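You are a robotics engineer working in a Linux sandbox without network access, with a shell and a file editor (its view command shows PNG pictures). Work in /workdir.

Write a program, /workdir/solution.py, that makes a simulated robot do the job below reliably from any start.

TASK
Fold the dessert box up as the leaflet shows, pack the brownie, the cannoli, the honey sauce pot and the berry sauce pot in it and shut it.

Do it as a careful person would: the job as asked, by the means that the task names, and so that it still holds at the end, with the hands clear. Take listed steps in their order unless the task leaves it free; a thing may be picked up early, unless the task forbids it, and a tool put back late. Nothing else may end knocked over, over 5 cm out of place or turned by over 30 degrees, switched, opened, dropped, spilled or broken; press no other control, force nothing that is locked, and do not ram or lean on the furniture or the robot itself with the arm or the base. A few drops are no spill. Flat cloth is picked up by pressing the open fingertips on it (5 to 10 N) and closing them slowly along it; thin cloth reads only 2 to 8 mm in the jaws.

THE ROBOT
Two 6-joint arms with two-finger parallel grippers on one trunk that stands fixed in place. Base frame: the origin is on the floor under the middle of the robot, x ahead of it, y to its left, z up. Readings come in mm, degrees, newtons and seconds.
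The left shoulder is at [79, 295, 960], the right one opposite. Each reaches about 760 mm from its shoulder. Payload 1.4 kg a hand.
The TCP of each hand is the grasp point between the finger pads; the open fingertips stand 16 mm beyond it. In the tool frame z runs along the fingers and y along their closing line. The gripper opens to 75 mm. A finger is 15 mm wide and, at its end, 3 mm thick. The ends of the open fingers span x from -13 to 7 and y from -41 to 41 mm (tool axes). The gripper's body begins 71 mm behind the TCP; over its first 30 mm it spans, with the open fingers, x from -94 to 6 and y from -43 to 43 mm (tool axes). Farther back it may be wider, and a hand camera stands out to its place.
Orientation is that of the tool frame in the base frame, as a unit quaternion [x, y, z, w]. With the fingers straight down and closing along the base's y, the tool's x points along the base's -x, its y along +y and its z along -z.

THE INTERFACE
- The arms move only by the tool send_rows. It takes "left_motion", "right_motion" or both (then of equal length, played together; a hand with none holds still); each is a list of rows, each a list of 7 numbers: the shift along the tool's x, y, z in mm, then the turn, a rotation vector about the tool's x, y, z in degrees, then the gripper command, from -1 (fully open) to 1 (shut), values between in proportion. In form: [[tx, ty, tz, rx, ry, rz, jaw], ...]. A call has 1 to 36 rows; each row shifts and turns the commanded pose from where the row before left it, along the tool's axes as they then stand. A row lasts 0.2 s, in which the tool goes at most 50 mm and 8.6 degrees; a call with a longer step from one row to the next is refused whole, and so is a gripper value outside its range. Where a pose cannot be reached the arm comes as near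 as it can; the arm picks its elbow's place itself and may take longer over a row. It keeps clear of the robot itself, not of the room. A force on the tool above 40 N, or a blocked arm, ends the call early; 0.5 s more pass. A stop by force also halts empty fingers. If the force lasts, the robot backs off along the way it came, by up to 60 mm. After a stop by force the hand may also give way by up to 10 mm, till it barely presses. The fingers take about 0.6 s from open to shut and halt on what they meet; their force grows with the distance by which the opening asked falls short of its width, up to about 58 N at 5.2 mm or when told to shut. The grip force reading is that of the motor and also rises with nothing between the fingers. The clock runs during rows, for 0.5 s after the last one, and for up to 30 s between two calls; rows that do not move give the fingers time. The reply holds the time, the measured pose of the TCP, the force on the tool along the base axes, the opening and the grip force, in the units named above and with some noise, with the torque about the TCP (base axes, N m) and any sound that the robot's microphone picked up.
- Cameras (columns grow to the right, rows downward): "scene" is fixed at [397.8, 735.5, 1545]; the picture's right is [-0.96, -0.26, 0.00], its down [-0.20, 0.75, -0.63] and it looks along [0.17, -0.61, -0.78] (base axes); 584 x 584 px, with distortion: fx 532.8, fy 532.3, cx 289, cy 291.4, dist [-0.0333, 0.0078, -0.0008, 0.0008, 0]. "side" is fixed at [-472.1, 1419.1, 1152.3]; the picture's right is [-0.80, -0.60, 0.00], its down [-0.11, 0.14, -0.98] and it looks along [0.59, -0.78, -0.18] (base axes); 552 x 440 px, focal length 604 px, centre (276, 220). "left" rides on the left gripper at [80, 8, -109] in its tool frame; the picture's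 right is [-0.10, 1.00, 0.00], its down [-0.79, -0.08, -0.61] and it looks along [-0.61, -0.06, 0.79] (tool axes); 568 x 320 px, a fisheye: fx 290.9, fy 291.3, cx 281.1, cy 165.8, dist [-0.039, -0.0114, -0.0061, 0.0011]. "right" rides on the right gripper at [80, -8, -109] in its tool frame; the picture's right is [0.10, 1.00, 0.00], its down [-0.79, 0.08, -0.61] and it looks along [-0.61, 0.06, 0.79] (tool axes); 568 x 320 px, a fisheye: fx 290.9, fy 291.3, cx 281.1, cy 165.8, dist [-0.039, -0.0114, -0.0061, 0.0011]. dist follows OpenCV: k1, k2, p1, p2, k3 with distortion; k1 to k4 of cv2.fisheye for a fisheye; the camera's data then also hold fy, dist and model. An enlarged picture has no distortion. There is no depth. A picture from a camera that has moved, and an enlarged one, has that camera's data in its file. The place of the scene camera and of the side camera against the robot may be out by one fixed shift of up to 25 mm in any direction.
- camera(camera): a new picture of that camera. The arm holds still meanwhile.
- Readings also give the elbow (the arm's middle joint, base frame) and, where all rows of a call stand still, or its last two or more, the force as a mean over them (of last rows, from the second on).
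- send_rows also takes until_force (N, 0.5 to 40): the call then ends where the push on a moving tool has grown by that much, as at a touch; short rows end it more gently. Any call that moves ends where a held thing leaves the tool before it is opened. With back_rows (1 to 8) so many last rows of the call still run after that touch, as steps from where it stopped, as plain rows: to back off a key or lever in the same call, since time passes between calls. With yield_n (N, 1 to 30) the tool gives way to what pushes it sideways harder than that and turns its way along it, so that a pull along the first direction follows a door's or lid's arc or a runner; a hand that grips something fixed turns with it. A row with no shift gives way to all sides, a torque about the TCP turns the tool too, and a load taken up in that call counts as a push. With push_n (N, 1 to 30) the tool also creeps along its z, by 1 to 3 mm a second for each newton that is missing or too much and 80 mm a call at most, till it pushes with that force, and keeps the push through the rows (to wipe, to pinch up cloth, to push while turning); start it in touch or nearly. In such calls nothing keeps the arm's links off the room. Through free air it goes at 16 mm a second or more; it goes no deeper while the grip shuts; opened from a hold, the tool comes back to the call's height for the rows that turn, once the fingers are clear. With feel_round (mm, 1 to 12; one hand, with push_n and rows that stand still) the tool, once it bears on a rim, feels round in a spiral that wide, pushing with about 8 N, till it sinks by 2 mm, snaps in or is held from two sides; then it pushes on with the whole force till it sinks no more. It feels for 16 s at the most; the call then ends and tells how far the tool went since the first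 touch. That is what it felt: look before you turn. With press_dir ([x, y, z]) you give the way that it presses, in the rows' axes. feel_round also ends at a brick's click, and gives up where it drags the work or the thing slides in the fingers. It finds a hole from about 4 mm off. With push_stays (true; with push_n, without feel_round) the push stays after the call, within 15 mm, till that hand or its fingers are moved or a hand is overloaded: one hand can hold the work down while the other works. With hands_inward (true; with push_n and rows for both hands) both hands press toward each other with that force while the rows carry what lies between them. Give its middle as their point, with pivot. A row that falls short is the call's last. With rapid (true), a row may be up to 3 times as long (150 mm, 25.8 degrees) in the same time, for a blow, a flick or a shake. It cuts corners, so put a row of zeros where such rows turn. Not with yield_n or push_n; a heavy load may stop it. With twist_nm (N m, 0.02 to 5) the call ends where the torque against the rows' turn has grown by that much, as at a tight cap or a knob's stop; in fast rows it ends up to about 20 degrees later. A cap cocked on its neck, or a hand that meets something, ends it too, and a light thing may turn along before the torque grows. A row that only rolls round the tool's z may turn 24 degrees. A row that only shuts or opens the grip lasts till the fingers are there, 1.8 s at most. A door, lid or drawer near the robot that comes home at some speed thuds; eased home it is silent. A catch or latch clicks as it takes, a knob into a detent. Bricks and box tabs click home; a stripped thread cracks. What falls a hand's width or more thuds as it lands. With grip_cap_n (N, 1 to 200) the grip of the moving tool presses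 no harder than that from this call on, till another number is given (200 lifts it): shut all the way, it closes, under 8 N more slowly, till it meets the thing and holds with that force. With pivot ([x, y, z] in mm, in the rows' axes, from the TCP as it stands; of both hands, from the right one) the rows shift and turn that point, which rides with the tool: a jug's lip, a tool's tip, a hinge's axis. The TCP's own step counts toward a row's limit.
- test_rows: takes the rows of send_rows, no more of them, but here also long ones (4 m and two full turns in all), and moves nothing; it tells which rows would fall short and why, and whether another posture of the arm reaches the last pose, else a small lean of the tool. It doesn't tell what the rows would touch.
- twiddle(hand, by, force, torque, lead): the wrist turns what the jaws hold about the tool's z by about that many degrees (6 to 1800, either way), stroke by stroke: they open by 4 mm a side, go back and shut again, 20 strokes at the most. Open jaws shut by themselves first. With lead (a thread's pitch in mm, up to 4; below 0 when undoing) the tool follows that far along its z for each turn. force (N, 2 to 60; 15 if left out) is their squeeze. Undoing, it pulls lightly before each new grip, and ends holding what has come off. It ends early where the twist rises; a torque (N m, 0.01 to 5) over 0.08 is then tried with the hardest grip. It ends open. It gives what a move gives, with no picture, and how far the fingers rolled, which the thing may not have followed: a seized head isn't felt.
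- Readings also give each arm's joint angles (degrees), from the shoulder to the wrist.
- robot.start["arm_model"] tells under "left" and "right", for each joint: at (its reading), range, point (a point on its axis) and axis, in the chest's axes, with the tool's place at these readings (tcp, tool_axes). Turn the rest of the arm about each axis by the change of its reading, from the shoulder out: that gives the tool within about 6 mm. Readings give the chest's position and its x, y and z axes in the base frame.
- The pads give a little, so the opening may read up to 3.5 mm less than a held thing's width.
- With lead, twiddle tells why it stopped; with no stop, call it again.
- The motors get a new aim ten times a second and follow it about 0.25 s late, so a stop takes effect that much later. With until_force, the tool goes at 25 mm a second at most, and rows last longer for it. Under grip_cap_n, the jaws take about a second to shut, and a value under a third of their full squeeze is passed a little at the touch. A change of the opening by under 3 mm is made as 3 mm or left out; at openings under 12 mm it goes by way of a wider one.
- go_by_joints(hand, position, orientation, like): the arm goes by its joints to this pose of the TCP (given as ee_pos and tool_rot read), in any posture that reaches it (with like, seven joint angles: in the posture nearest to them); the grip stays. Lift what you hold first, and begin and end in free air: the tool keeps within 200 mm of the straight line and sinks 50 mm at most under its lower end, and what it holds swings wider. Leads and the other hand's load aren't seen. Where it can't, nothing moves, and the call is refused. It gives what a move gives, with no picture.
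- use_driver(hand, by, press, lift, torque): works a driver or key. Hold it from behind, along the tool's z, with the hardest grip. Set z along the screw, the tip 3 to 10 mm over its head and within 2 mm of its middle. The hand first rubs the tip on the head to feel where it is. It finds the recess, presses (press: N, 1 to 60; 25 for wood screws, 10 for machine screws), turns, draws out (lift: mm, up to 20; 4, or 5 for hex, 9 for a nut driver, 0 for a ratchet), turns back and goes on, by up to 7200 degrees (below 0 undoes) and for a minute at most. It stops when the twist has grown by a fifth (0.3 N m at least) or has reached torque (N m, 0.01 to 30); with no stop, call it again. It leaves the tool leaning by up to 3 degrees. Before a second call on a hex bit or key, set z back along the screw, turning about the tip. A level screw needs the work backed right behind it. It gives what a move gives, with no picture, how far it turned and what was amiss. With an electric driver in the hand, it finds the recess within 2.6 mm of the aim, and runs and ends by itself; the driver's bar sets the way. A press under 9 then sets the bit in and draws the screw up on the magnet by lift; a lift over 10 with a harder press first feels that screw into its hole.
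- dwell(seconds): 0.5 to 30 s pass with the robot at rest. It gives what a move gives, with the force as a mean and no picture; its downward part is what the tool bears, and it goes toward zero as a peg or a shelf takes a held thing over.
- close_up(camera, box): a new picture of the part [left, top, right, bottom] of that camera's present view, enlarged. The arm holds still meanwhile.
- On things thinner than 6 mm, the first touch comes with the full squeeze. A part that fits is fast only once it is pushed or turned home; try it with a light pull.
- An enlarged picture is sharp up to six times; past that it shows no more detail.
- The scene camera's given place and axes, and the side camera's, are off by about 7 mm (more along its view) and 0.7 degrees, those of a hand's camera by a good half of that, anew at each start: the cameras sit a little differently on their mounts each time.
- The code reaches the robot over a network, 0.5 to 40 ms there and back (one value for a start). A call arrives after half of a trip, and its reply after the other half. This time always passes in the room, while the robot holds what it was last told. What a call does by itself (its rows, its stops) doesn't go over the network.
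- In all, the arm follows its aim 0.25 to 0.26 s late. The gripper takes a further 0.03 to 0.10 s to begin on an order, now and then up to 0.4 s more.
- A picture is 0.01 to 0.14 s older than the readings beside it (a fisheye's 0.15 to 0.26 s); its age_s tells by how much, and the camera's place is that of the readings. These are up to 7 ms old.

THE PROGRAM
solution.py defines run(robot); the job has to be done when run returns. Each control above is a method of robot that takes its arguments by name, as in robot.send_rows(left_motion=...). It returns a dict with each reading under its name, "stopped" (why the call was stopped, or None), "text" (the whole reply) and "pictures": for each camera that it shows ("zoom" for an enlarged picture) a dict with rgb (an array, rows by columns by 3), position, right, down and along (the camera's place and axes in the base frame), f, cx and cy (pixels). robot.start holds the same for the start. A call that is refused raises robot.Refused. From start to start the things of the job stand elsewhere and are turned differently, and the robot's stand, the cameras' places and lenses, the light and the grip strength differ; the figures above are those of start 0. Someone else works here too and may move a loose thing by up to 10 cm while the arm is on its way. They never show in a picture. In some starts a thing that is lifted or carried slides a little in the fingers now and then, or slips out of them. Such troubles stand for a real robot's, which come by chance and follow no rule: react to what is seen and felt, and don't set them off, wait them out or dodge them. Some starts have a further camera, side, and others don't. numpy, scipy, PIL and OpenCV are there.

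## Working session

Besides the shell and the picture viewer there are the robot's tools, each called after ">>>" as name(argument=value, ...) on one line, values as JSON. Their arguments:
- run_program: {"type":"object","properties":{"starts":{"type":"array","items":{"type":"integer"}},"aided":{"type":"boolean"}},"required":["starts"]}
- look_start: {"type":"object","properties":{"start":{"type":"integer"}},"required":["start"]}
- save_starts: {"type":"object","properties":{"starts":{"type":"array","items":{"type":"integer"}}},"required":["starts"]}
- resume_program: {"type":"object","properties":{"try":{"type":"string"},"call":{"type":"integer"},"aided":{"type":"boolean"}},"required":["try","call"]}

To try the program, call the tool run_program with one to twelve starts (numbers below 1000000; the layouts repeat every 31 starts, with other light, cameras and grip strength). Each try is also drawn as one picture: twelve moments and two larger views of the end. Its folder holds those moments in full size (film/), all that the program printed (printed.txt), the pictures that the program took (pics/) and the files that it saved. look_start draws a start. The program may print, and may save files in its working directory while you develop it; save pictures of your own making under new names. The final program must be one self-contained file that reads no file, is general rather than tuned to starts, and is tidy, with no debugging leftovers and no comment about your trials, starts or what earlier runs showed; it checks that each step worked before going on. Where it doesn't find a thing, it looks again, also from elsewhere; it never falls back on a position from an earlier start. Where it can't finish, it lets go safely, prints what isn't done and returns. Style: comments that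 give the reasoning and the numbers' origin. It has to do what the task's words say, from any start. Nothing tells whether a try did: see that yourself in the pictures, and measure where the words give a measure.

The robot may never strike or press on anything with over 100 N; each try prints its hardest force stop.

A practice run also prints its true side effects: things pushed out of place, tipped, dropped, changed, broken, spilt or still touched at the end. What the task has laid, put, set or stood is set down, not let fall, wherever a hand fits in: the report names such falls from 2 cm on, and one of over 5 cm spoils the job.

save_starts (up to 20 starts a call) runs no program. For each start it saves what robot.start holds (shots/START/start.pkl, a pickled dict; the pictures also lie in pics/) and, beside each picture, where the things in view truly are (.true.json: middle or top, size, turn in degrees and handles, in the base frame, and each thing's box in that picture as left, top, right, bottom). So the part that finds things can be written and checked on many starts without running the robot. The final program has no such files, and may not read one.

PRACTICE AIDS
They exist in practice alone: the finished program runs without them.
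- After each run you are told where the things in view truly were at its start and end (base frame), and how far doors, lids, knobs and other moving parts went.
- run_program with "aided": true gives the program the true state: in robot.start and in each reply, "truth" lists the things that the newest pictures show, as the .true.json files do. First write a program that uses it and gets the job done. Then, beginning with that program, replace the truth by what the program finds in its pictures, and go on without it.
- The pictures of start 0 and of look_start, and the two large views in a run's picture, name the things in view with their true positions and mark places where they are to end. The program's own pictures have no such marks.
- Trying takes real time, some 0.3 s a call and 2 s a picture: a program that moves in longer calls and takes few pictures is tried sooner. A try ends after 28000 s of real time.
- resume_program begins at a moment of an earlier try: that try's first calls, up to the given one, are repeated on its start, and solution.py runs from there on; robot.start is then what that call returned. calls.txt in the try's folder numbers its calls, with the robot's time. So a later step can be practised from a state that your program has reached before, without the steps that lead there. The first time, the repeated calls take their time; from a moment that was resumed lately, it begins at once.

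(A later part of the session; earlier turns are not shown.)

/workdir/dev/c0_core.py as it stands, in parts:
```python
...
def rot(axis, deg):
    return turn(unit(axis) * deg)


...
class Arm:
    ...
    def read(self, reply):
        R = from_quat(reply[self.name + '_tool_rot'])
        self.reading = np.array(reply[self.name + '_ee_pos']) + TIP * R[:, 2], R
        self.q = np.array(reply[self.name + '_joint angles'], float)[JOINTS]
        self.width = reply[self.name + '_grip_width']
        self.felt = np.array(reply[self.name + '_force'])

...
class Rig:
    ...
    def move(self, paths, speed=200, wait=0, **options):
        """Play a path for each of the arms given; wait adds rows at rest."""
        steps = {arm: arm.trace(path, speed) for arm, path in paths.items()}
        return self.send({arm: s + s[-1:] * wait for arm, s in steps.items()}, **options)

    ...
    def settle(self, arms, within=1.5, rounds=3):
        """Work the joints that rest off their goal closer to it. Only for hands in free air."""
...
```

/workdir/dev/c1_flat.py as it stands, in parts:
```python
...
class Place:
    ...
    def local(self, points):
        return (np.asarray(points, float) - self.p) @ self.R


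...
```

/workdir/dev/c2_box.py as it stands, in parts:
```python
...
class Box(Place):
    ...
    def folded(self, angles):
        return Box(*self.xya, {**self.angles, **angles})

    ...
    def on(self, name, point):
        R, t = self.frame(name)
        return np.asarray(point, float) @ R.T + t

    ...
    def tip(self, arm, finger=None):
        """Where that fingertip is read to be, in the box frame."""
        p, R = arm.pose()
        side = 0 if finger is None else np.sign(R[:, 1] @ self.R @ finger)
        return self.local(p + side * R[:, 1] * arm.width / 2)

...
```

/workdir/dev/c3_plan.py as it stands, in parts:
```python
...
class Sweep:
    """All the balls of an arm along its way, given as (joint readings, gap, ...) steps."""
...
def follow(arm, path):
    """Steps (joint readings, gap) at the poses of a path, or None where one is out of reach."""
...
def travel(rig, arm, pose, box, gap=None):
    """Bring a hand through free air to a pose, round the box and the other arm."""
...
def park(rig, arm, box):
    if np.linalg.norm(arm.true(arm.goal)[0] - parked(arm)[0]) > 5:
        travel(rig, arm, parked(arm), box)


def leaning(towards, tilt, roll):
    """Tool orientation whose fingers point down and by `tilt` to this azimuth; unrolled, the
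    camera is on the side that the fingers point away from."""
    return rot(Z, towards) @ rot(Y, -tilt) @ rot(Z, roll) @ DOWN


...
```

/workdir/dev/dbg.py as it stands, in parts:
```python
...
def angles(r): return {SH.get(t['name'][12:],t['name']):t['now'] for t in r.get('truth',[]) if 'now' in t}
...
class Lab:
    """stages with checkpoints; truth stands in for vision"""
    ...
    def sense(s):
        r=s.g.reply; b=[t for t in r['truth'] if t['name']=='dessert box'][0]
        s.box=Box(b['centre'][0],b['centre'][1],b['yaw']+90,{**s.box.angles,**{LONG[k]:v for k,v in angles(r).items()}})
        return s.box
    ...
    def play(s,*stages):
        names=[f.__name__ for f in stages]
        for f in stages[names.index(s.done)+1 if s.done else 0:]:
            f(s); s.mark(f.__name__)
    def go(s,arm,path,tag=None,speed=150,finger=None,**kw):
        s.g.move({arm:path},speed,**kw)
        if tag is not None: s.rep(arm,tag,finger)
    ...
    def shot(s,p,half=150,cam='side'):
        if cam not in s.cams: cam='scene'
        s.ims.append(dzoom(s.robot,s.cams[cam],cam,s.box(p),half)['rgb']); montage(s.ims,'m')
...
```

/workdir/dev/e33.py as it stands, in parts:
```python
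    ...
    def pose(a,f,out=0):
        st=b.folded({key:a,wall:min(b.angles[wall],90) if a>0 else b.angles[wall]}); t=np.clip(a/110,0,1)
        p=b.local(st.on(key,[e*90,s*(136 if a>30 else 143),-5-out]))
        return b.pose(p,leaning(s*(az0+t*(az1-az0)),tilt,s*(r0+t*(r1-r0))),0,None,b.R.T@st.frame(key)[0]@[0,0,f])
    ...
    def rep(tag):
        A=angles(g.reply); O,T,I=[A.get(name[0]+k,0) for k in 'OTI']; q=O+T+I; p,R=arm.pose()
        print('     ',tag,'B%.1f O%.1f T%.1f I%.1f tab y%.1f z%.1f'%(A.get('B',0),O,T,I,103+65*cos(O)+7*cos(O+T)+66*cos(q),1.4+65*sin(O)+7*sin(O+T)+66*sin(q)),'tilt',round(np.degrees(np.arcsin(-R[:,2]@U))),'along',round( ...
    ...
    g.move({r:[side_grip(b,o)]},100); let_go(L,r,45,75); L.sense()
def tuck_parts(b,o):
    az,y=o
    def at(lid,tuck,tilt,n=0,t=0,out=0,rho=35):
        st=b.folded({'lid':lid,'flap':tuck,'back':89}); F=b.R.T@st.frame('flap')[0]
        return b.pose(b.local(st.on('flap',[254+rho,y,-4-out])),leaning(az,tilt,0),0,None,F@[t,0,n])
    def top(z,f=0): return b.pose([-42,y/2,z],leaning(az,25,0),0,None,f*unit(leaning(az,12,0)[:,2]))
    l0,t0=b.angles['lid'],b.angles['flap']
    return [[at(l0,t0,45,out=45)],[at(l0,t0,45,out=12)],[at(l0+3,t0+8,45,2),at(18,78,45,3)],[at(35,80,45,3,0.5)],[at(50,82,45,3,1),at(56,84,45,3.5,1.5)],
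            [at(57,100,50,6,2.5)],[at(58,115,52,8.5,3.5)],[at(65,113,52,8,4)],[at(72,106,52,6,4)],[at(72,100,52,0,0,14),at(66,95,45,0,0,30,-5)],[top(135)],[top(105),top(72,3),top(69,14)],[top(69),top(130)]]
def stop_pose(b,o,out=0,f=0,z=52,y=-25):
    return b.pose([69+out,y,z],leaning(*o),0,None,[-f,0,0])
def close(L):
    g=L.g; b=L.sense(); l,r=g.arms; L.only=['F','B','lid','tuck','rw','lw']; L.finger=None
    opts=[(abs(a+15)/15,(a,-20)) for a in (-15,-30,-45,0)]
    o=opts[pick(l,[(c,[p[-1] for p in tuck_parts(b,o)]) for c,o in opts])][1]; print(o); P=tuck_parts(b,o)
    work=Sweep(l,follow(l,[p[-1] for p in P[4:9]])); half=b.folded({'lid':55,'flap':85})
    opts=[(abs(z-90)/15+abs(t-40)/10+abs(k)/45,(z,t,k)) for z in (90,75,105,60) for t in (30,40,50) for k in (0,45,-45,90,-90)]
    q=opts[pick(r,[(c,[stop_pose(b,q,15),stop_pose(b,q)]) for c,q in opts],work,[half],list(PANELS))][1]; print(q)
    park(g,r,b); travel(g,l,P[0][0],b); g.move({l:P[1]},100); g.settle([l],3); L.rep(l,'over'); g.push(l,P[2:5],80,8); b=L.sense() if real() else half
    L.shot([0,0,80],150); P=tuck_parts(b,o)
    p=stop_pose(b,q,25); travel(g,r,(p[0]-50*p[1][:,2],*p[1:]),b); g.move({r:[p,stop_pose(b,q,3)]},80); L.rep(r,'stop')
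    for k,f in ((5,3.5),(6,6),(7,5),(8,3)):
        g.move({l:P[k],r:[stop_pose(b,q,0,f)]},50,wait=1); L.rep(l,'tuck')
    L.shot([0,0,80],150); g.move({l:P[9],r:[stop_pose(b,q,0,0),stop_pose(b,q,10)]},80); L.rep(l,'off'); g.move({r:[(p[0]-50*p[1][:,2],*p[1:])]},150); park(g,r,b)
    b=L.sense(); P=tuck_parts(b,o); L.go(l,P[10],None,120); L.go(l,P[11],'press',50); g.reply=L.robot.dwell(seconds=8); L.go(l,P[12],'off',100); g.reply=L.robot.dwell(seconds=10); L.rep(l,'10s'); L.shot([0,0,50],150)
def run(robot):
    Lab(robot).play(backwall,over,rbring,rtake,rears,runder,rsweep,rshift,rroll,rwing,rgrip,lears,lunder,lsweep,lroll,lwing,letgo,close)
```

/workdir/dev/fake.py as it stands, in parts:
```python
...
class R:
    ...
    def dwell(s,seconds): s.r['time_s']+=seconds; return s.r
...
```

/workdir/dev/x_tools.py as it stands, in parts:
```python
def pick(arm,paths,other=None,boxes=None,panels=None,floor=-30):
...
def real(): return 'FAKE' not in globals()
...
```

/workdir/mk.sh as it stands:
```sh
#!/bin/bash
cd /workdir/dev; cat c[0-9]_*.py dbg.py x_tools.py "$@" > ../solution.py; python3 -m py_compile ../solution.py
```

>>> resume_program(try="058_start21", call=168, aided=true)

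```text
start 21: the program ran to its end; ended at 443 s after 52 calls; force stops 0; side effects: none; picture: runs/059_start21/film.png
truly, at the start (base frame, mm): dessert box middle [386.0, 152.0, 741.0], turned -87.0 degrees; brownie middle [471.0, -182.0, 762.0], turned -103.0 degrees; dessert box inside top [390.0, 152.0, 743.0], turned -87.0 degrees; cannoli middle [546.0, -178.0, 763.0], turned -91.0 degrees; honey sauce pot middle [399.0, -141.0, 762.0], turned -95.0 degrees; berry sauce pot middle [329.0, -190.0, 762.0], turned -95.0 degrees; dessert box front wall middle [290.0, 147.0, 741.0], turned to 0.0 degrees (shut 90.0, open 0.0); dessert box right front ear middle [297.0, 19.0, 741.0], turned to -0.0 degrees (shut 90.0, open 0.0); dessert box right outer wall middle [392.0, 16.0, 741.0], turned to 0.0 degrees (shut 90.0, open 0.0); dessert box left front ear middle [284.0, 276.0, 741.0], turned to -0.0 degrees (shut 90.0, open 0.0); dessert box left outer wall middle [379.0, 288.0, 741.0], turned to 0.0 degrees (shut 90.0, open 0.0); dessert box right wall top middle [394.0, -20.0, 741.0], turned to 0.0 degrees (shut 90.0, open 0.0); dessert box back wall middle [482.0, 157.0, 741.0], turned to -0.0 degrees (shut 90.0, open 0.0); dessert box left wall top middle [378.0, 324.0, 741.0], turned to 0.0 degrees (shut 90.0, open 0.0); dessert box right inner wall middle [396.0, -55.0, 741.0], turned to 0.0 degrees (shut 90.0, open 0.0); dessert box right back ear middle [487.0, 28.0, 741.0], turned to 0.0 degrees (shut 90.0, open 0.0)
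truly, at the end (base frame, mm): dessert box middle [414.0, 122.0, 741.0], turned -95.0 degrees; brownie middle [471.0, -182.0, 762.0], turned -103.0 degrees; dessert box inside top [418.0, 121.0, 743.0], turned -95.0 degrees; cannoli middle [546.0, -179.0, 763.0], turned -91.0 degrees; honey sauce pot middle [399.0, -141.0, 762.0], turned -95.0 degrees; berry sauce pot middle [329.0, -191.0, 762.0], turned -95.0 degrees; dessert box tuck flap middle [448.0, 119.0, 942.0], turned to 66.5 degrees (shut 90.0, open 0.0); dessert box front wall middle [350.0, 127.0, 774.0], turned to 89.9 degrees (shut 90.0, open 0.0); dessert box lid middle [476.0, 117.0, 869.0], turned to -0.1 degrees (shut 90.0, open 0.0); dessert box right lid wing middle [444.0, 27.0, 870.0], turned to 89.3 degrees (shut 90.0, open 0.0); dessert box right wall top middle [406.0, 22.0, 806.0], turned to 92.1 degrees (shut 90.0, open 0.0); dessert box left lid wing middle [459.0, 205.0, 870.0], turned to 101.6 degrees (shut 90.0, open 0.0); dessert box left wall top middle [421.0, 222.0, 806.0], turned to 92.8 degrees (shut 90.0, open 0.0); dessert box right front ear middle [370.0, 25.0, 773.0], turned to 89.6 degrees (shut 90.0, open 0.0); dessert box right inner wall middle [406.0, 26.0, 774.0], turned to 87.3 degrees (shut 90.0, open 0.0); dessert box left front ear middle [386.0, 224.0, 773.0], turned to 89.6 degrees (shut 90.0, open 0.0)
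truly, parts that move: dessert box front wall turns from 90 (shut) to 0 (open) degrees: 0 at the start, 0 to 91.2 on the way, 89.9 at the end; dessert box right front ear turns from 90 (shut) to 0 (open) degrees: -0 at the start, -0 to 90 on the way, 89.6 at the end; dessert box right outer wall turns from 90 (shut) to 0 (open) degrees: 0 at the start, 0 to 90.4 on the way, 89.6 at the end; dessert box left front ear turns from 90 (shut) to 0 (open) degrees: -0 at the start, -0.6 to 165.2 on the way, 89.6 at the end; dessert box left outer wall turns from 90 (shut) to 0 (open) degrees: 0 at the start, 0 to 90.5 on the way, 89.6 at the end; dessert box right wall top turns from 90 (shut) to 0 (open) degrees: 0 at the start, 0 to 94.7 on the way, 92.1 at the end; dessert box back wall turns from 90 (shut) to 0 (open) degrees: -0 at the start, -0 to 91.2 on the way, 90.7 at the end; dessert box left wall top turns from 90 (shut) to 0 (open) degrees: 0 at the start, 0 to 98.5 on the way, 92.8 at the end
=90
pick 14.1924312135599 2 [16. 47. 96. 22.]
(70, -15)
360 behind l [110. 133. 120.] F [ 5.  2. -0.] w 50.3 box(419,74,741,y9,t0) B=89 F=89 lw=-1
362   push [ 45. 134. 120.] w50 e [ 1. -0. -1.] f [-2. -1. -0.] box(417,74,741,y10,t0) F=89 lT=93 lw=28
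363   push [ 17. 123. 115.] w50 e [-7. -3. -1.] f [-3. -2. -0.] box(416,74,741,y10,t0) F=89 lT=93 lw=59
364   push [ 25.  88. 126.] w54 e [ 5. -4.  4.] f [ 1. -4.  0.] F=89 lT=93 lid=-1 lw=102
366   push [ 41.  70. 120.] w36 e [4. 0. 3.] f [ 2. -0.  0.] F=89 lT=93 lid=-6 lw=138
367 shut l [ 58.  69. 119.] F [-8.  3.  6.] w 5.3 box(416,73,741,y10,t0) F=89 lT=93 lid=-2 lw=172
374 6s l [ 60.  69. 119.] F [-8.  3.  6.] w 5.3 F=89 lT=93 lid=-2 lw=172
375 off l [ 24. 145. 108.] F [-6. -4.  1.] w 70.4 F=89 lT=93 lw=102
## lwing: call 188 t 375.3 box(416,73,741,y10,t0) F=89 lT=93 lbe=90 lw=102 rI=86 rO=90 rT=94 rbe=90 rfe=90 rw=88
382 drag r [   7. -111.   27.] F [-5. -3.  2.] w 8.6 box(452,69,742,y5,t0) B=89 F=89 lid=-1
## letgo: call 192 t 384.2 box(454,68,741,y5,t0) F=89 lid=-1 rI=87 rO=90 rT=92 rbe=90 rfe=90 rw=89 tuck=66
pick 20.0 0 [69. 35. 99. 99.]
(-15, -20)
pick 5.870141973461495 22 [29. 82. 65.  8.]
(75, 40, -45)
396 over l [ 45. -20. 221.] F [-0.  1. -3.] w 0.0 B=89 lid=-1 lw=102 rw=89 tuck=66
398   push [ -9. -16. 186.] w0 e [-2.  4. -3.] f [ 0. -0. -3.] box(437,67,741,y0,t0) B=91 F=89 lid=12 lw=102 rw=89 tuck=90
399   push [-45. -13. 152.] w0 e [-5.  7. -8.] f [ 1. -0. -3.] box(436,67,741,y0,t0) F=89 lw=102 rw=89 tuck=70
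400   push [-68. -13. 104.] w0 e [ -2.   7. -11.] f [ 2. -1. -3.] F=89 lw=102 rw=89 tuck=68
406 stop r [ 69. -29.  43.] F [ 9.  3. -1.] w 0.0 box(420,109,741,y4,t0) B=91 F=89 lid=1 rw=89 tuck=68
407 tuck l [-61.  -7.  96.] F [ 3. -4. -1.] w 0.0 box(410,116,741,y1,t0) B=91 F=90 lid=1 rw=89 tuck=68
408 tuck l [-38.  -4.  97.] F [-1. -1.  3.] w 0.0 box(399,122,741,y-3,t0) B=91 F=90 rw=89 tuck=68
409 tuck l [-41.  -6.  86.] F [0. 1. 4.] w 0.0 box(398,123,741,y-3,t0) B=91 F=90 rw=89 tuck=68
410 tuck l [-54.  -5.  66.] F [2. 0. 4.] w 0.0 B=91 F=90 rw=89 tuck=68
412 off l [-77. -24. 142.] F [ 0.  0. -4.] w 0.0 B=91 F=90 rw=89 tuck=68
421 press l [-53.  -1.  52.] F [-1. -0. 10.] w 0.0 box(413,122,742,y-5,t0) B=91 F=90
431 off l [-38.  -9. 132.] F [-0.  0. -4.] w 0.0 box(414,122,741,y-5,t0) F=90 lw=102 rw=89 tuck=66
442 10s l [-38.  -9. 132.] F [-0.  0. -4.] w 0.0 F=90 lw=102 rw=89 tuck=66
## close: call 220 t 442.9 box(414,122,741,y-5,t0) F=90 lT=93 lfe=90 lw=102 rI=87 rT=92 rfe=90 rw=89 tuck=66
```

```bash
cd /workdir; head -40 runs/059_start21/printed.txt
```

```text
pick 12.796025835801117 2 [50. 15. 55. 13.]
(35, 30, 0)
339   push [-11.  63.  81.] w75 e [-12.   2.  -9.] f [-0. -1. -2.] box(410,87,742,y12,t0) lI=4 lO=83 lT=79 lbe=92 lfe=92
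340   push [-5. 51. 69.] w70 e [-5.  0. -0.] f [ 1.  0. -1.] lI=6 lO=87 lT=89 lbe=92 lfe=92
  !! 344.0 stopped in row 15 (left hand): the held thing left the tool; the commanded pose is now the measured one
      half B0.0 O90.4 T98.0 I61.6 tab y73.0 z3.4 tilt -3 along 41 tip [29. 86. 13.] palm [-32.  82.  75.] w 30.7 F [-6.  4. 10.] 0
      shut B0.0 O90.0 T69.8 I110.3 tab y96.5 z2.8 tilt 2 along 42 tip [34. 89. 16.] palm [-29.  92.  77.] w 8.4 F [ 3. -6. -4.] 0
wall at 90.47450683342979
  !! 349.7 heard: click, click
      press B0.0 O90.4 T91.9 I88.5 tab y96.5 z0.1 tilt -1 along 45 tip [34. 87. 11.] palm [-32.  85.  68.] w 10.3 F [-12.   3.  31.] 2
      off B0.0 O89.6 T92.8 I86.6 tab y95.3 z0.1 tilt 2 along 49 tip [-19.  82.  93.] palm [-89.  85. 146.] w 34.3 F [ 3. -2. -1.] 2
## lroll: call 177 t 352.0 box(420,74,741,y8,t0) F=89 lI=87 lO=90 lT=93 lfe=90 rI=86 rO=90 rT=94 rbe=90 rfe=90
pick 14.1924312135599 2 [16. 47. 96. 22.]
(70, -15)
360 behind l [110. 133. 120.] F [ 5.  2. -0.] w 50.3 box(419,74,741,y9,t0) B=89 F=89 lw=-1
362   push [ 45. 134. 120.] w50 e [ 1. -0. -1.] f [-2. -1. -0.] box(417,74,741,y10,t0) F=89 lT=93 lw=28
363   push [ 17. 123. 115.] w50 e [-7. -3. -1.] f [-3. -2. -0.] box(416,74,741,y10,t0) F=89 lT=93 lw=59
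364   push [ 25.  88. 126.] w54 e [ 5. -4.  4.] f [ 1. -4.  0.] F=89 lT=93 lid=-1 lw=102
366   push [ 41.  70. 120.] w36 e [4. 0. 3.] f [ 2. -0.  0.] F=89 lT=93 lid=-6 lw=138
367 shut l [ 58.  69. 119.] F [-8.  3.  6.] w 5.3 box(416,73,741,y10,t0) F=89 lT=93 lid=-2 lw=172
374 6s l [ 60.  69. 119.] F [-8.  3.  6.] w 5.3 F=89 lT=93 lid=-2 lw=172
375 off l [ 24. 145. 108.] F [-6. -4.  1.] w 70.4 F=89 lT=93 lw=102
## lwing: call 188 t 375.3 box(416,73,741,y10,t0) F=89 lT=93 lbe=90 lw=102 rI=86 rO=90 rT=94 rbe=90 rfe=90 rw=88
382 drag r [   7. -111.   27.] F [-5. -3.  2.] w 8.6 box(452,69,742,y5,t0) B=89 F=89 lid=-1
## letgo: call 192 t 384.2 box(454,68,741,y5,t0) F=89 lid=-1 rI=87 rO=90 rT=92 rbe=90 rfe=90 rw=89 tuck=66
pick 20.0 0 [69. 35. 99. 99.]
(-15, -20)
pick 5.870141973461495 22 [29. 82. 65.  8.]
(75, 40, -45)
396 over l [ 45. -20. 221.] F [-0.  1. -3.] w 0.0 B=89 lid=-1 lw=102 rw=89 tuck=66
398   push [ -9. -16. 186.] w0 e [-2.  4. -3.] f [ 0. -0. -3.] box(437,67,741,y0,t0) B=91 F=89 lid=12 lw=102 rw=89 tuck=90
399   push [-45. -13. 152.] w0 e [-5.  7. -8.] f [ 1. -0. -3.] box(436,67,741,y0,t0) F=89 lw=102 rw=89 tuck=70
400   push [-68. -13. 104.] w0 e [ -2.   7. -11.] f [ 2. -1. -3.] F=89 lw=102 rw=89 tuck=68
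406 stop r [ 69. -29.  43.] F [ 9.  3. -1.] w 0.0 box(420,109,741,y4,t0) B=91 F=89 lid=1 rw=89 tuck=68
407 tuck l [-61.  -7.  96.] F [ 3. -4. -1.] w 0.0 box(410,116,741,y1,t0) B=91 F=90 lid=1 rw=89 tuck=68
408 tuck l [-38.  -4.  97.] F [-1. -1.  3.] w 0.0 box(399,122,741,y-3,t0) B=91 F=90 rw=89 tuck=68
409 tuck l [-41.  -6.  86.] F [0. 1. 4.] w 0.0 box(398,123,741,y-3,t0) B=91 F=90 rw=89 tuck=68
410 tuck l [-54.  -5.  66.] F [2. 0. 4.] w 0.0 B=91 F=90 rw=89 tuck=68
412 off l [-77. -24. 142.] F [ 0.  0. -4.] w 0.0 B=91 F=90 rw=89 tuck=68
421 press l [-53.  -1.  52.] F [-1. -0. 10.] w 0.0 box(413,122,742,y-5,t0) B=91 F=90
```

View /workdir/runs/059_start21/m.png

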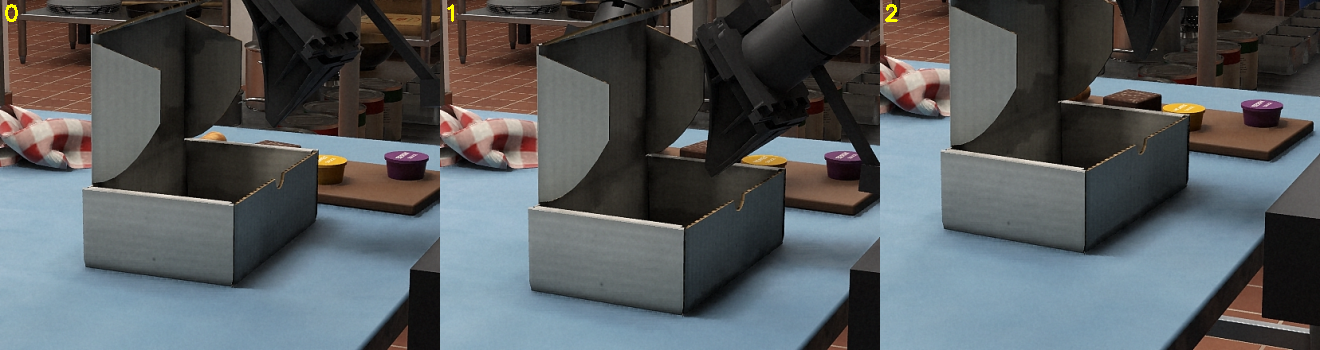

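```bash
cd /workdir
cp dev/e33.py dev/e34.py; python3 - <<'E'
s=open('/workdir/dev/e34.py').read()
s=s[:s.index('def tuck_parts')]+'''def tuck_parts(b,o):
    az,y=o
    def at(lid,tuck,tilt,rho,out=0,force=(0,0,0)):
        st=b.folded({'lid':lid,'flap':tuck,'back':90})
        return b.pose(b.local(st.on('flap',[254+rho,y,-4-out])),leaning(az,tilt,0),0,None,force)
    def down(lid,tuck=84,share=1): return at(lid,tuck,40,16,0,share*rot(-Y,lid+8)@[-2.2,0,-4.5])
    def fold(lid,tuck,n,rho=42,out=0): return at(lid,tuck,50,rho,out,rot(-Y,lid+tuck)@[n,0,0])
    l0,t0=b.angles['lid'],b.angles['flap']
    return [[at(l0,t0,40,16,50)],[at(l0,t0,40,16,14)],[at(l0,t0,40,16),down(l0+3,80,0.7),down(14)],[down(26),down(38)],[down(46),down(54)],
            [at(54,70,42,16,12),fold(54,68,0,42,14)],[fold(54,72,1),fold(54,90,3.5)],[fold(54,114,6.5)],[fold(61,114,6.5,40)],[fold(69,110,6,36)],[fold(69,104,0,34,8),fold(66,104,0,15,45)]]
def lid_pose(b,o,lid,out=0,f=0,back=0):
    W=rot(-Y,lid); return b.pose(np.array([64,o[3],65.4])+W@[4.5+out,0,75],leaning(*o[:3]),0,None,W@[-f,0,0]-back*X)
def close(L):
    g=L.g; b=L.sense(); l,r=g.arms; L.only=['F','B','lid','tuck','rw','lw']; L.finger=None
    opts=[(abs(a+15)/15,(a,0)) for a in (-15,-30,-45,0)]
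    o=opts[pick(l,[(c,[p[-1] for p in tuck_parts(b,o)]) for c,o in opts])][1]; print(o); P=tuck_parts(b,o)
    work=Sweep(l,follow(l,[p[-1] for p in P[4:]])); half=b.folded({'lid':54,'flap':85})
    opts=[(abs(z-90)/15+abs(t-35)/10+abs(k)/45+abs(y)/10,(z,t,k,y)) for z in (90,75,105) for t in (30,40,50) for k in (0,45,-45,90,-90) for y in (-25,-45)]
    q=opts[pick(r,[(c,[lid_pose(b,q,54,40),lid_pose(b,q,54),lid_pose(b,q,70),lid_pose(b,q,90)]) for c,q in opts],work)][1]; print(q)
    park(g,r,b); travel(g,l,P[0][0],b); g.move({l:P[1]},100); g.settle([l],3); L.rep(l,'over')
    for p in P[2:5]: L.go(l,p,'down',70)
    b=L.sense() if real() else half
    L.shot([0,0,80],150); P=tuck_parts(b,o)
    travel(g,r,lid_pose(b,q,54,60),b); g.move({r:[lid_pose(b,q,54,15)]},100); g.settle([r],3); L.go(r,[lid_pose(b,q,54),lid_pose(b,q,54,0,3.5)],'land',50)
    L.go(l,P[5],'front',80)
    for k,lid,f,back in ((6,54,4.5,1),(7,54,5.5,2),(8,61,6,2),(9,69,6,2),(10,72,4,0)):
        g.move({l:P[k],r:[lid_pose(b,q,lid,0,f,back)]},50,wait=1); L.rep(l,'tuck'); print('    r',b.tip(r).round())
        if k==9: L.shot([0,0,80],150)
    L.go(r,[lid_pose(b,q,80,0,6),lid_pose(b,q,90,0,14)],'press',50); park(g,l,b); g.reply=L.robot.dwell(seconds=5); L.rep(r,'5s')
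    L.go(r,[lid_pose(b,q,90,0,0),lid_pose(b,q,90,60)],'off',80); g.reply=L.robot.dwell(seconds=10); L.rep(r,'10s'); L.shot([0,0,50],150)
def run(robot):
    Lab(robot).play(backwall,over,rbring,rtake,rears,runder,rsweep,rshift,rroll,rwing,rgrip,lears,lunder,lsweep,lroll,lwing,letgo,close)
'''
open('/workdir/dev/e34.py','w').write(s)
E
./mk.sh e34.py; python3 dev/fake.py 21 v 2>&1 | grep -v '^[0-9 ]' | tail -6
```

```text
(70, -15)
pick 18.0 2 [44. 29. 99. 99.]
(-45, 0)
pick 15.0 24 [49. 80. 24. 99.]
(90, 50, -45, -25)
fake ok 21 333 s 163 calls
```

>>> resume_program(try="059_start21", call=192, aided=true)

```text
start 21: the program ran to its end; ended at 440 s after 30 calls; force stops 0; side effects: none; picture: runs/060_start21/film.png
truly, at the start (base frame, mm): dessert box middle [386.0, 152.0, 741.0], turned -87.0 degrees; brownie middle [471.0, -182.0, 762.0], turned -103.0 degrees; dessert box inside top [390.0, 152.0, 743.0], turned -87.0 degrees; cannoli middle [546.0, -178.0, 763.0], turned -91.0 degrees; honey sauce pot middle [399.0, -141.0, 762.0], turned -95.0 degrees; berry sauce pot middle [329.0, -190.0, 762.0], turned -95.0 degrees; dessert box front wall middle [290.0, 147.0, 741.0], turned to 0.0 degrees (shut 90.0, open 0.0); dessert box right front ear middle [297.0, 19.0, 741.0], turned to -0.0 degrees (shut 90.0, open 0.0); dessert box right outer wall middle [392.0, 16.0, 741.0], turned to 0.0 degrees (shut 90.0, open 0.0); dessert box left front ear middle [284.0, 276.0, 741.0], turned to -0.0 degrees (shut 90.0, open 0.0); dessert box left outer wall middle [379.0, 288.0, 741.0], turned to 0.0 degrees (shut 90.0, open 0.0); dessert box right wall top middle [394.0, -20.0, 741.0], turned to 0.0 degrees (shut 90.0, open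 0.0); dessert box back wall middle [482.0, 157.0, 741.0], turned to -0.0 degrees (shut 90.0, open 0.0); dessert box left wall top middle [378.0, 324.0, 741.0], turned to 0.0 degrees (shut 90.0, open 0.0); dessert box right inner wall middle [396.0, -55.0, 741.0], turned to 0.0 degrees (shut 90.0, open 0.0); dessert box right back ear middle [487.0, 28.0, 741.0], turned to 0.0 degrees (shut 90.0, open 0.0)
truly, at the end (base frame, mm): dessert box middle [434.0, 51.0, 741.0], turned -94.0 degrees; brownie middle [471.0, -182.0, 762.0], turned -103.0 degrees; dessert box inside top [438.0, 50.0, 743.0], turned -94.0 degrees; cannoli middle [546.0, -179.0, 763.0], turned -91.0 degrees; honey sauce pot middle [399.0, -141.0, 762.0], turned -95.0 degrees; berry sauce pot middle [329.0, -191.0, 762.0], turned -95.0 degrees; dessert box lid middle [445.0, 50.0, 841.0], turned to 54.9 degrees (shut 90.0, open 0.0); dessert box tuck flap middle [367.0, 56.0, 866.0], turned to 54.3 degrees (shut 90.0, open 0.0); dessert box right lid wing middle [424.0, -41.0, 822.0], turned to 89.2 degrees (shut 90.0, open 0.0); dessert box right wall top middle [427.0, -49.0, 806.0], turned to 92.1 degrees (shut 90.0, open 0.0); dessert box left lid wing middle [438.0, 138.0, 822.0], turned to 101.8 degrees (shut 90.0, open 0.0); dessert box back wall middle [498.0, 46.0, 774.0], turned to 91.2 degrees (shut 90.0, open 0.0); dessert box front wall middle [371.0, 55.0, 774.0], turned to 91.0 degrees (shut 90.0, open 0.0); dessert box right inner wall middle [427.0, -45.0, 774.0], turned to 87.3 degrees (shut 90.0, open 0.0); dessert box right outer wall middle [427.0, -52.0, 774.0], turned to 89.6 degrees (shut 90.0, open 0.0); dessert box left wall top middle [442.0, 151.0, 806.0], turned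 to 92.8 degrees (shut 90.0, open 0.0)
truly, parts that move: dessert box front wall turns from 90 (shut) to 0 (open) degrees: 0 at the start, 0 to 91.2 on the way, 91 at the end; dessert box right front ear turns from 90 (shut) to 0 (open) degrees: -0 at the start, -0 to 90 on the way, 89.6 at the end; dessert box right outer wall turns from 90 (shut) to 0 (open) degrees: 0 at the start, 0 to 90.4 on the way, 89.6 at the end; dessert box left front ear turns from 90 (shut) to 0 (open) degrees: -0 at the start, -0 to 93 on the way, 89.6 at the end; dessert box left outer wall turns from 90 (shut) to 0 (open) degrees: 0 at the start, 0 to 90.4 on the way, 89.6 at the end; dessert box right wall top turns from 90 (shut) to 0 (open) degrees: 0 at the start, 0 to 94.3 on the way, 92.1 at the end; dessert box back wall turns from 90 (shut) to 0 (open) degrees: -0 at the start, -0 to 91.2 on the way, 91.2 at the end; dessert box left wall top turns from 90 (shut) to 0 (open) degrees: 0 at the start, 0 to 98.1 on the way, 92.8 at the end
pick 18.0 2 [46. 33. 99. 99.]
(-45, 0)
pick 15.0 24 [51. 80. 24. 99.]
(90, 50, -45, -25)
394 over l [ 62.   0. 217.] F [ 7. -4.  1.] w 0.0 box(454,68,741,y5,t0) B=89 lid=-1 lw=102 rw=89 tuck=66
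396 down l [  8.   5. 181.] F [ 6. -3.  3.] w 0.0 box(454,69,741,y5,t0) B=91 F=89 lid=26 lw=102 rw=89 tuck=68
397 down l [-34.   9. 153.] F [ 4. -2.  3.] w 0.0 F=89 lid=44 lw=102 rw=89 tuck=68
399 down l [-50.  10. 128.] F [ 5. -3.  2.] w 0.0 F=89 lid=56 lw=102 rw=89 tuck=70
407 land r [  0. -25. 106.] F [10.  2.  2.] w 0.0 box(453,68,741,y4,t0) B=91 F=89 lid=58 lw=102 rw=89 tuck=70
408 front l [-87.   8. 130.] F [ 4. -2.  0.] w 0.0 box(429,64,742,y-2,t0) B=91 F=89 lid=49 lw=102 rw=89 tuck=70
410 tuck l [-81.  -3. 101.] F [-5.  4.  2.] w 0.0 box(436,58,741,y-1,t0) B=91 F=89 lid=60 lw=102 rw=89 tuck=83
    r [-10. -25.  99.]
411 tuck l [-84.  -6.  83.] F [-6.  3.  2.] w 0.0 box(439,56,741,y-1,t0) B=91 F=89 lid=67 lw=102 rw=89 tuck=81
    r [-22. -27.  96.]
412 tuck l [-97.   2.  61.] F [-0.  0.  3.] w 0.0 box(434,53,741,y-3,t0) B=91 F=89 lid=77 rw=89 tuck=70
    r [-34. -31.  84.]
414 tuck l [-101.    7.   46.] F [1. 0. 4.] w 0.0 box(430,50,741,y-4,t0) B=91 F=90 lid=84 rw=89 tuck=64
    r [-42. -32.  73.]
416 tuck l [-103.   -2.  115.] F [ 4. -2. -2.] w 0.0 box(434,51,741,y-4,t0) B=91 F=90 lid=83 lw=102 rw=89 tuck=64
    r [-24. -27.  74.]
417 press r [-25. -24.  68.] F [ 3. -2. 20.] w 0.0 B=91 F=91 lid=87 lw=102 rw=89 tuck=50
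426 5s r [-25. -25.  67.] F [ 0. -1. 19.] w 0.0 B=91 F=91 lid=87 lw=102 rw=89 tuck=44
428 off r [-13. -23. 127.] F [ 1. -1. -3.] w 0.0 B=91 F=91 lid=55 lw=102 rw=89 tuck=54
439 10s r [-13. -23. 127.] F [ 1. -1. -3.] w 0.0 B=91 F=91 lid=55 lw=102 rw=89 tuck=54
## close: call 222 t 440.1 box(434,51,741,y-4,t0) B=91 F=91 lT=93 lid=55 lw=102 rI=87 rO=90 rT=92 rw=89 tuck=54
```

```bash
cd /workdir; cp dev/e34.py dev/e35.py; python3 - <<'E'
s=open('/workdir/dev/e35.py').read()
s=s[:s.index('def tuck_parts')]+'''def tuck_parts(b,o):
    az,y=o
    def at(lid,tuck,tilt,out=0,radial=0,round=0,rho=27):
        st=b.folded({'lid':lid,'flap':tuck,'back':90})
        return b.pose(b.local(st.on('flap',[254+rho,y,-4-out])),leaning(az,tilt,0),0,None,rot(-Y,lid+14)@[-round,0,-radial])
    l0,t0=b.angles['lid'],b.angles['flap']
    return [[at(l0,t0,42,40)],[at(l0,t0,42,14)],[at(l0,t0,42),at(l0+3,76,42,0,3,0.5),at(14,82,42,0,4,1.5)],[at(26,82,42,0,4,2),at(38,82,44,0,4,2)],[at(50,82,46,0,4,2)],
            [at(52,98,48,0,6,1)],[at(53,114,50,0,8.5,0.5)],[at(61,114,50,0,8.5,0.5)],[at(70,110,50,0,7.5,0.5)],[at(70,104,50,0,0),at(70,104,50,12),at(66,104,50,45,rho=5)]]
def lid_pose(b,o,lid,out=0,f=0,back=0):
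    W=rot(-Y,lid); return b.pose(np.array([64,o[3],65.4])+W@[4.5+out,0,45],leaning(*o[:3]),0,None,-f*Z-back*X)
def close(L):
    g=L.g; b=L.sense(); l,r=g.arms; L.only=['F','B','lid','tuck','rw','lw']; L.finger=None
    opts=[(abs(a+15)/15,(a,0)) for a in (-15,-30,-45,0)]
    o=opts[pick(l,[(c,[p[-1] for p in tuck_parts(b,o)]) for c,o in opts])][1]; print(o); P=tuck_parts(b,o)
    work=Sweep(l,follow(l,[p[-1] for p in P[4:]])); half=b.folded({'lid':54,'flap':85})
    opts=[(abs(z-90)/15+abs(t-30)/10+abs(k)/45+abs(y)/10,(z,t,k,y)) for z in (90,75,105) for t in (30,40,50) for k in (0,45,-45,90,-90) for y in (-10,-25,-45)]
    q=opts[pick(r,[(c,[lid_pose(b,q,54,40),lid_pose(b,q,54),lid_pose(b,q,70),lid_pose(b,q,90)]) for c,q in opts],work)][1]; print(q)
    park(g,r,b); travel(g,l,P[0][0],b); g.move({l:P[1]},100); g.settle([l],3); L.rep(l,'over')
    for p in P[2:5]: L.go(l,p,'down',70)
    b=L.sense() if real() else half
    travel(g,r,lid_pose(b,q,52,60),b); g.move({r:[lid_pose(b,q,52,15)]},100); g.settle([r],3); L.go(r,[lid_pose(b,q,52),lid_pose(b,q,52,0,3,0.5)],'land',50)
    for k,lid,f,back in ((5,52,5,1.5),(6,53,6,2.5),(7,61,6,2.5),(8,70,6.5,2.5),(9,74,8,0)):
        g.move({l:P[k],r:[lid_pose(b,q,lid,0,f,back)]},50,wait=1); L.rep(l,'tuck'); print('    r',b.tip(r).round())
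        if k==8: L.shot([0,0,80],150)
    L.go(r,[lid_pose(b,q,82,0,12),lid_pose(b,q,90,0,20)],'press',50); park(g,l,b); g.reply=L.robot.dwell(seconds=5); L.rep(r,'5s')
    L.go(r,[lid_pose(b,q,90,0,0),lid_pose(b,q,90,60)],'off',80); g.reply=L.robot.dwell(seconds=10); L.rep(r,'10s'); L.shot([0,0,50],150)
def run(robot):
    Lab(robot).play(backwall,over,rbring,rtake,rears,runder,rsweep,rshift,rroll,rwing,rgrip,lears,lunder,lsweep,lroll,lwing,letgo,close)
'''
open('/workdir/dev/e35.py','w').write(s)
E
./mk.sh e35.py; python3 dev/fake.py 21 v 2>&1 | grep -v '^[0-9 ]' | tail -6
```

```text
(70, -15)
pick 18.0 2 [47. 32. 99. 99.]
(-45, 0)
pick 16.0 66 [ 39. 100.  23.  99.]
(75, 40, -45, -10)
fake ok 21 332 s 162 calls
```

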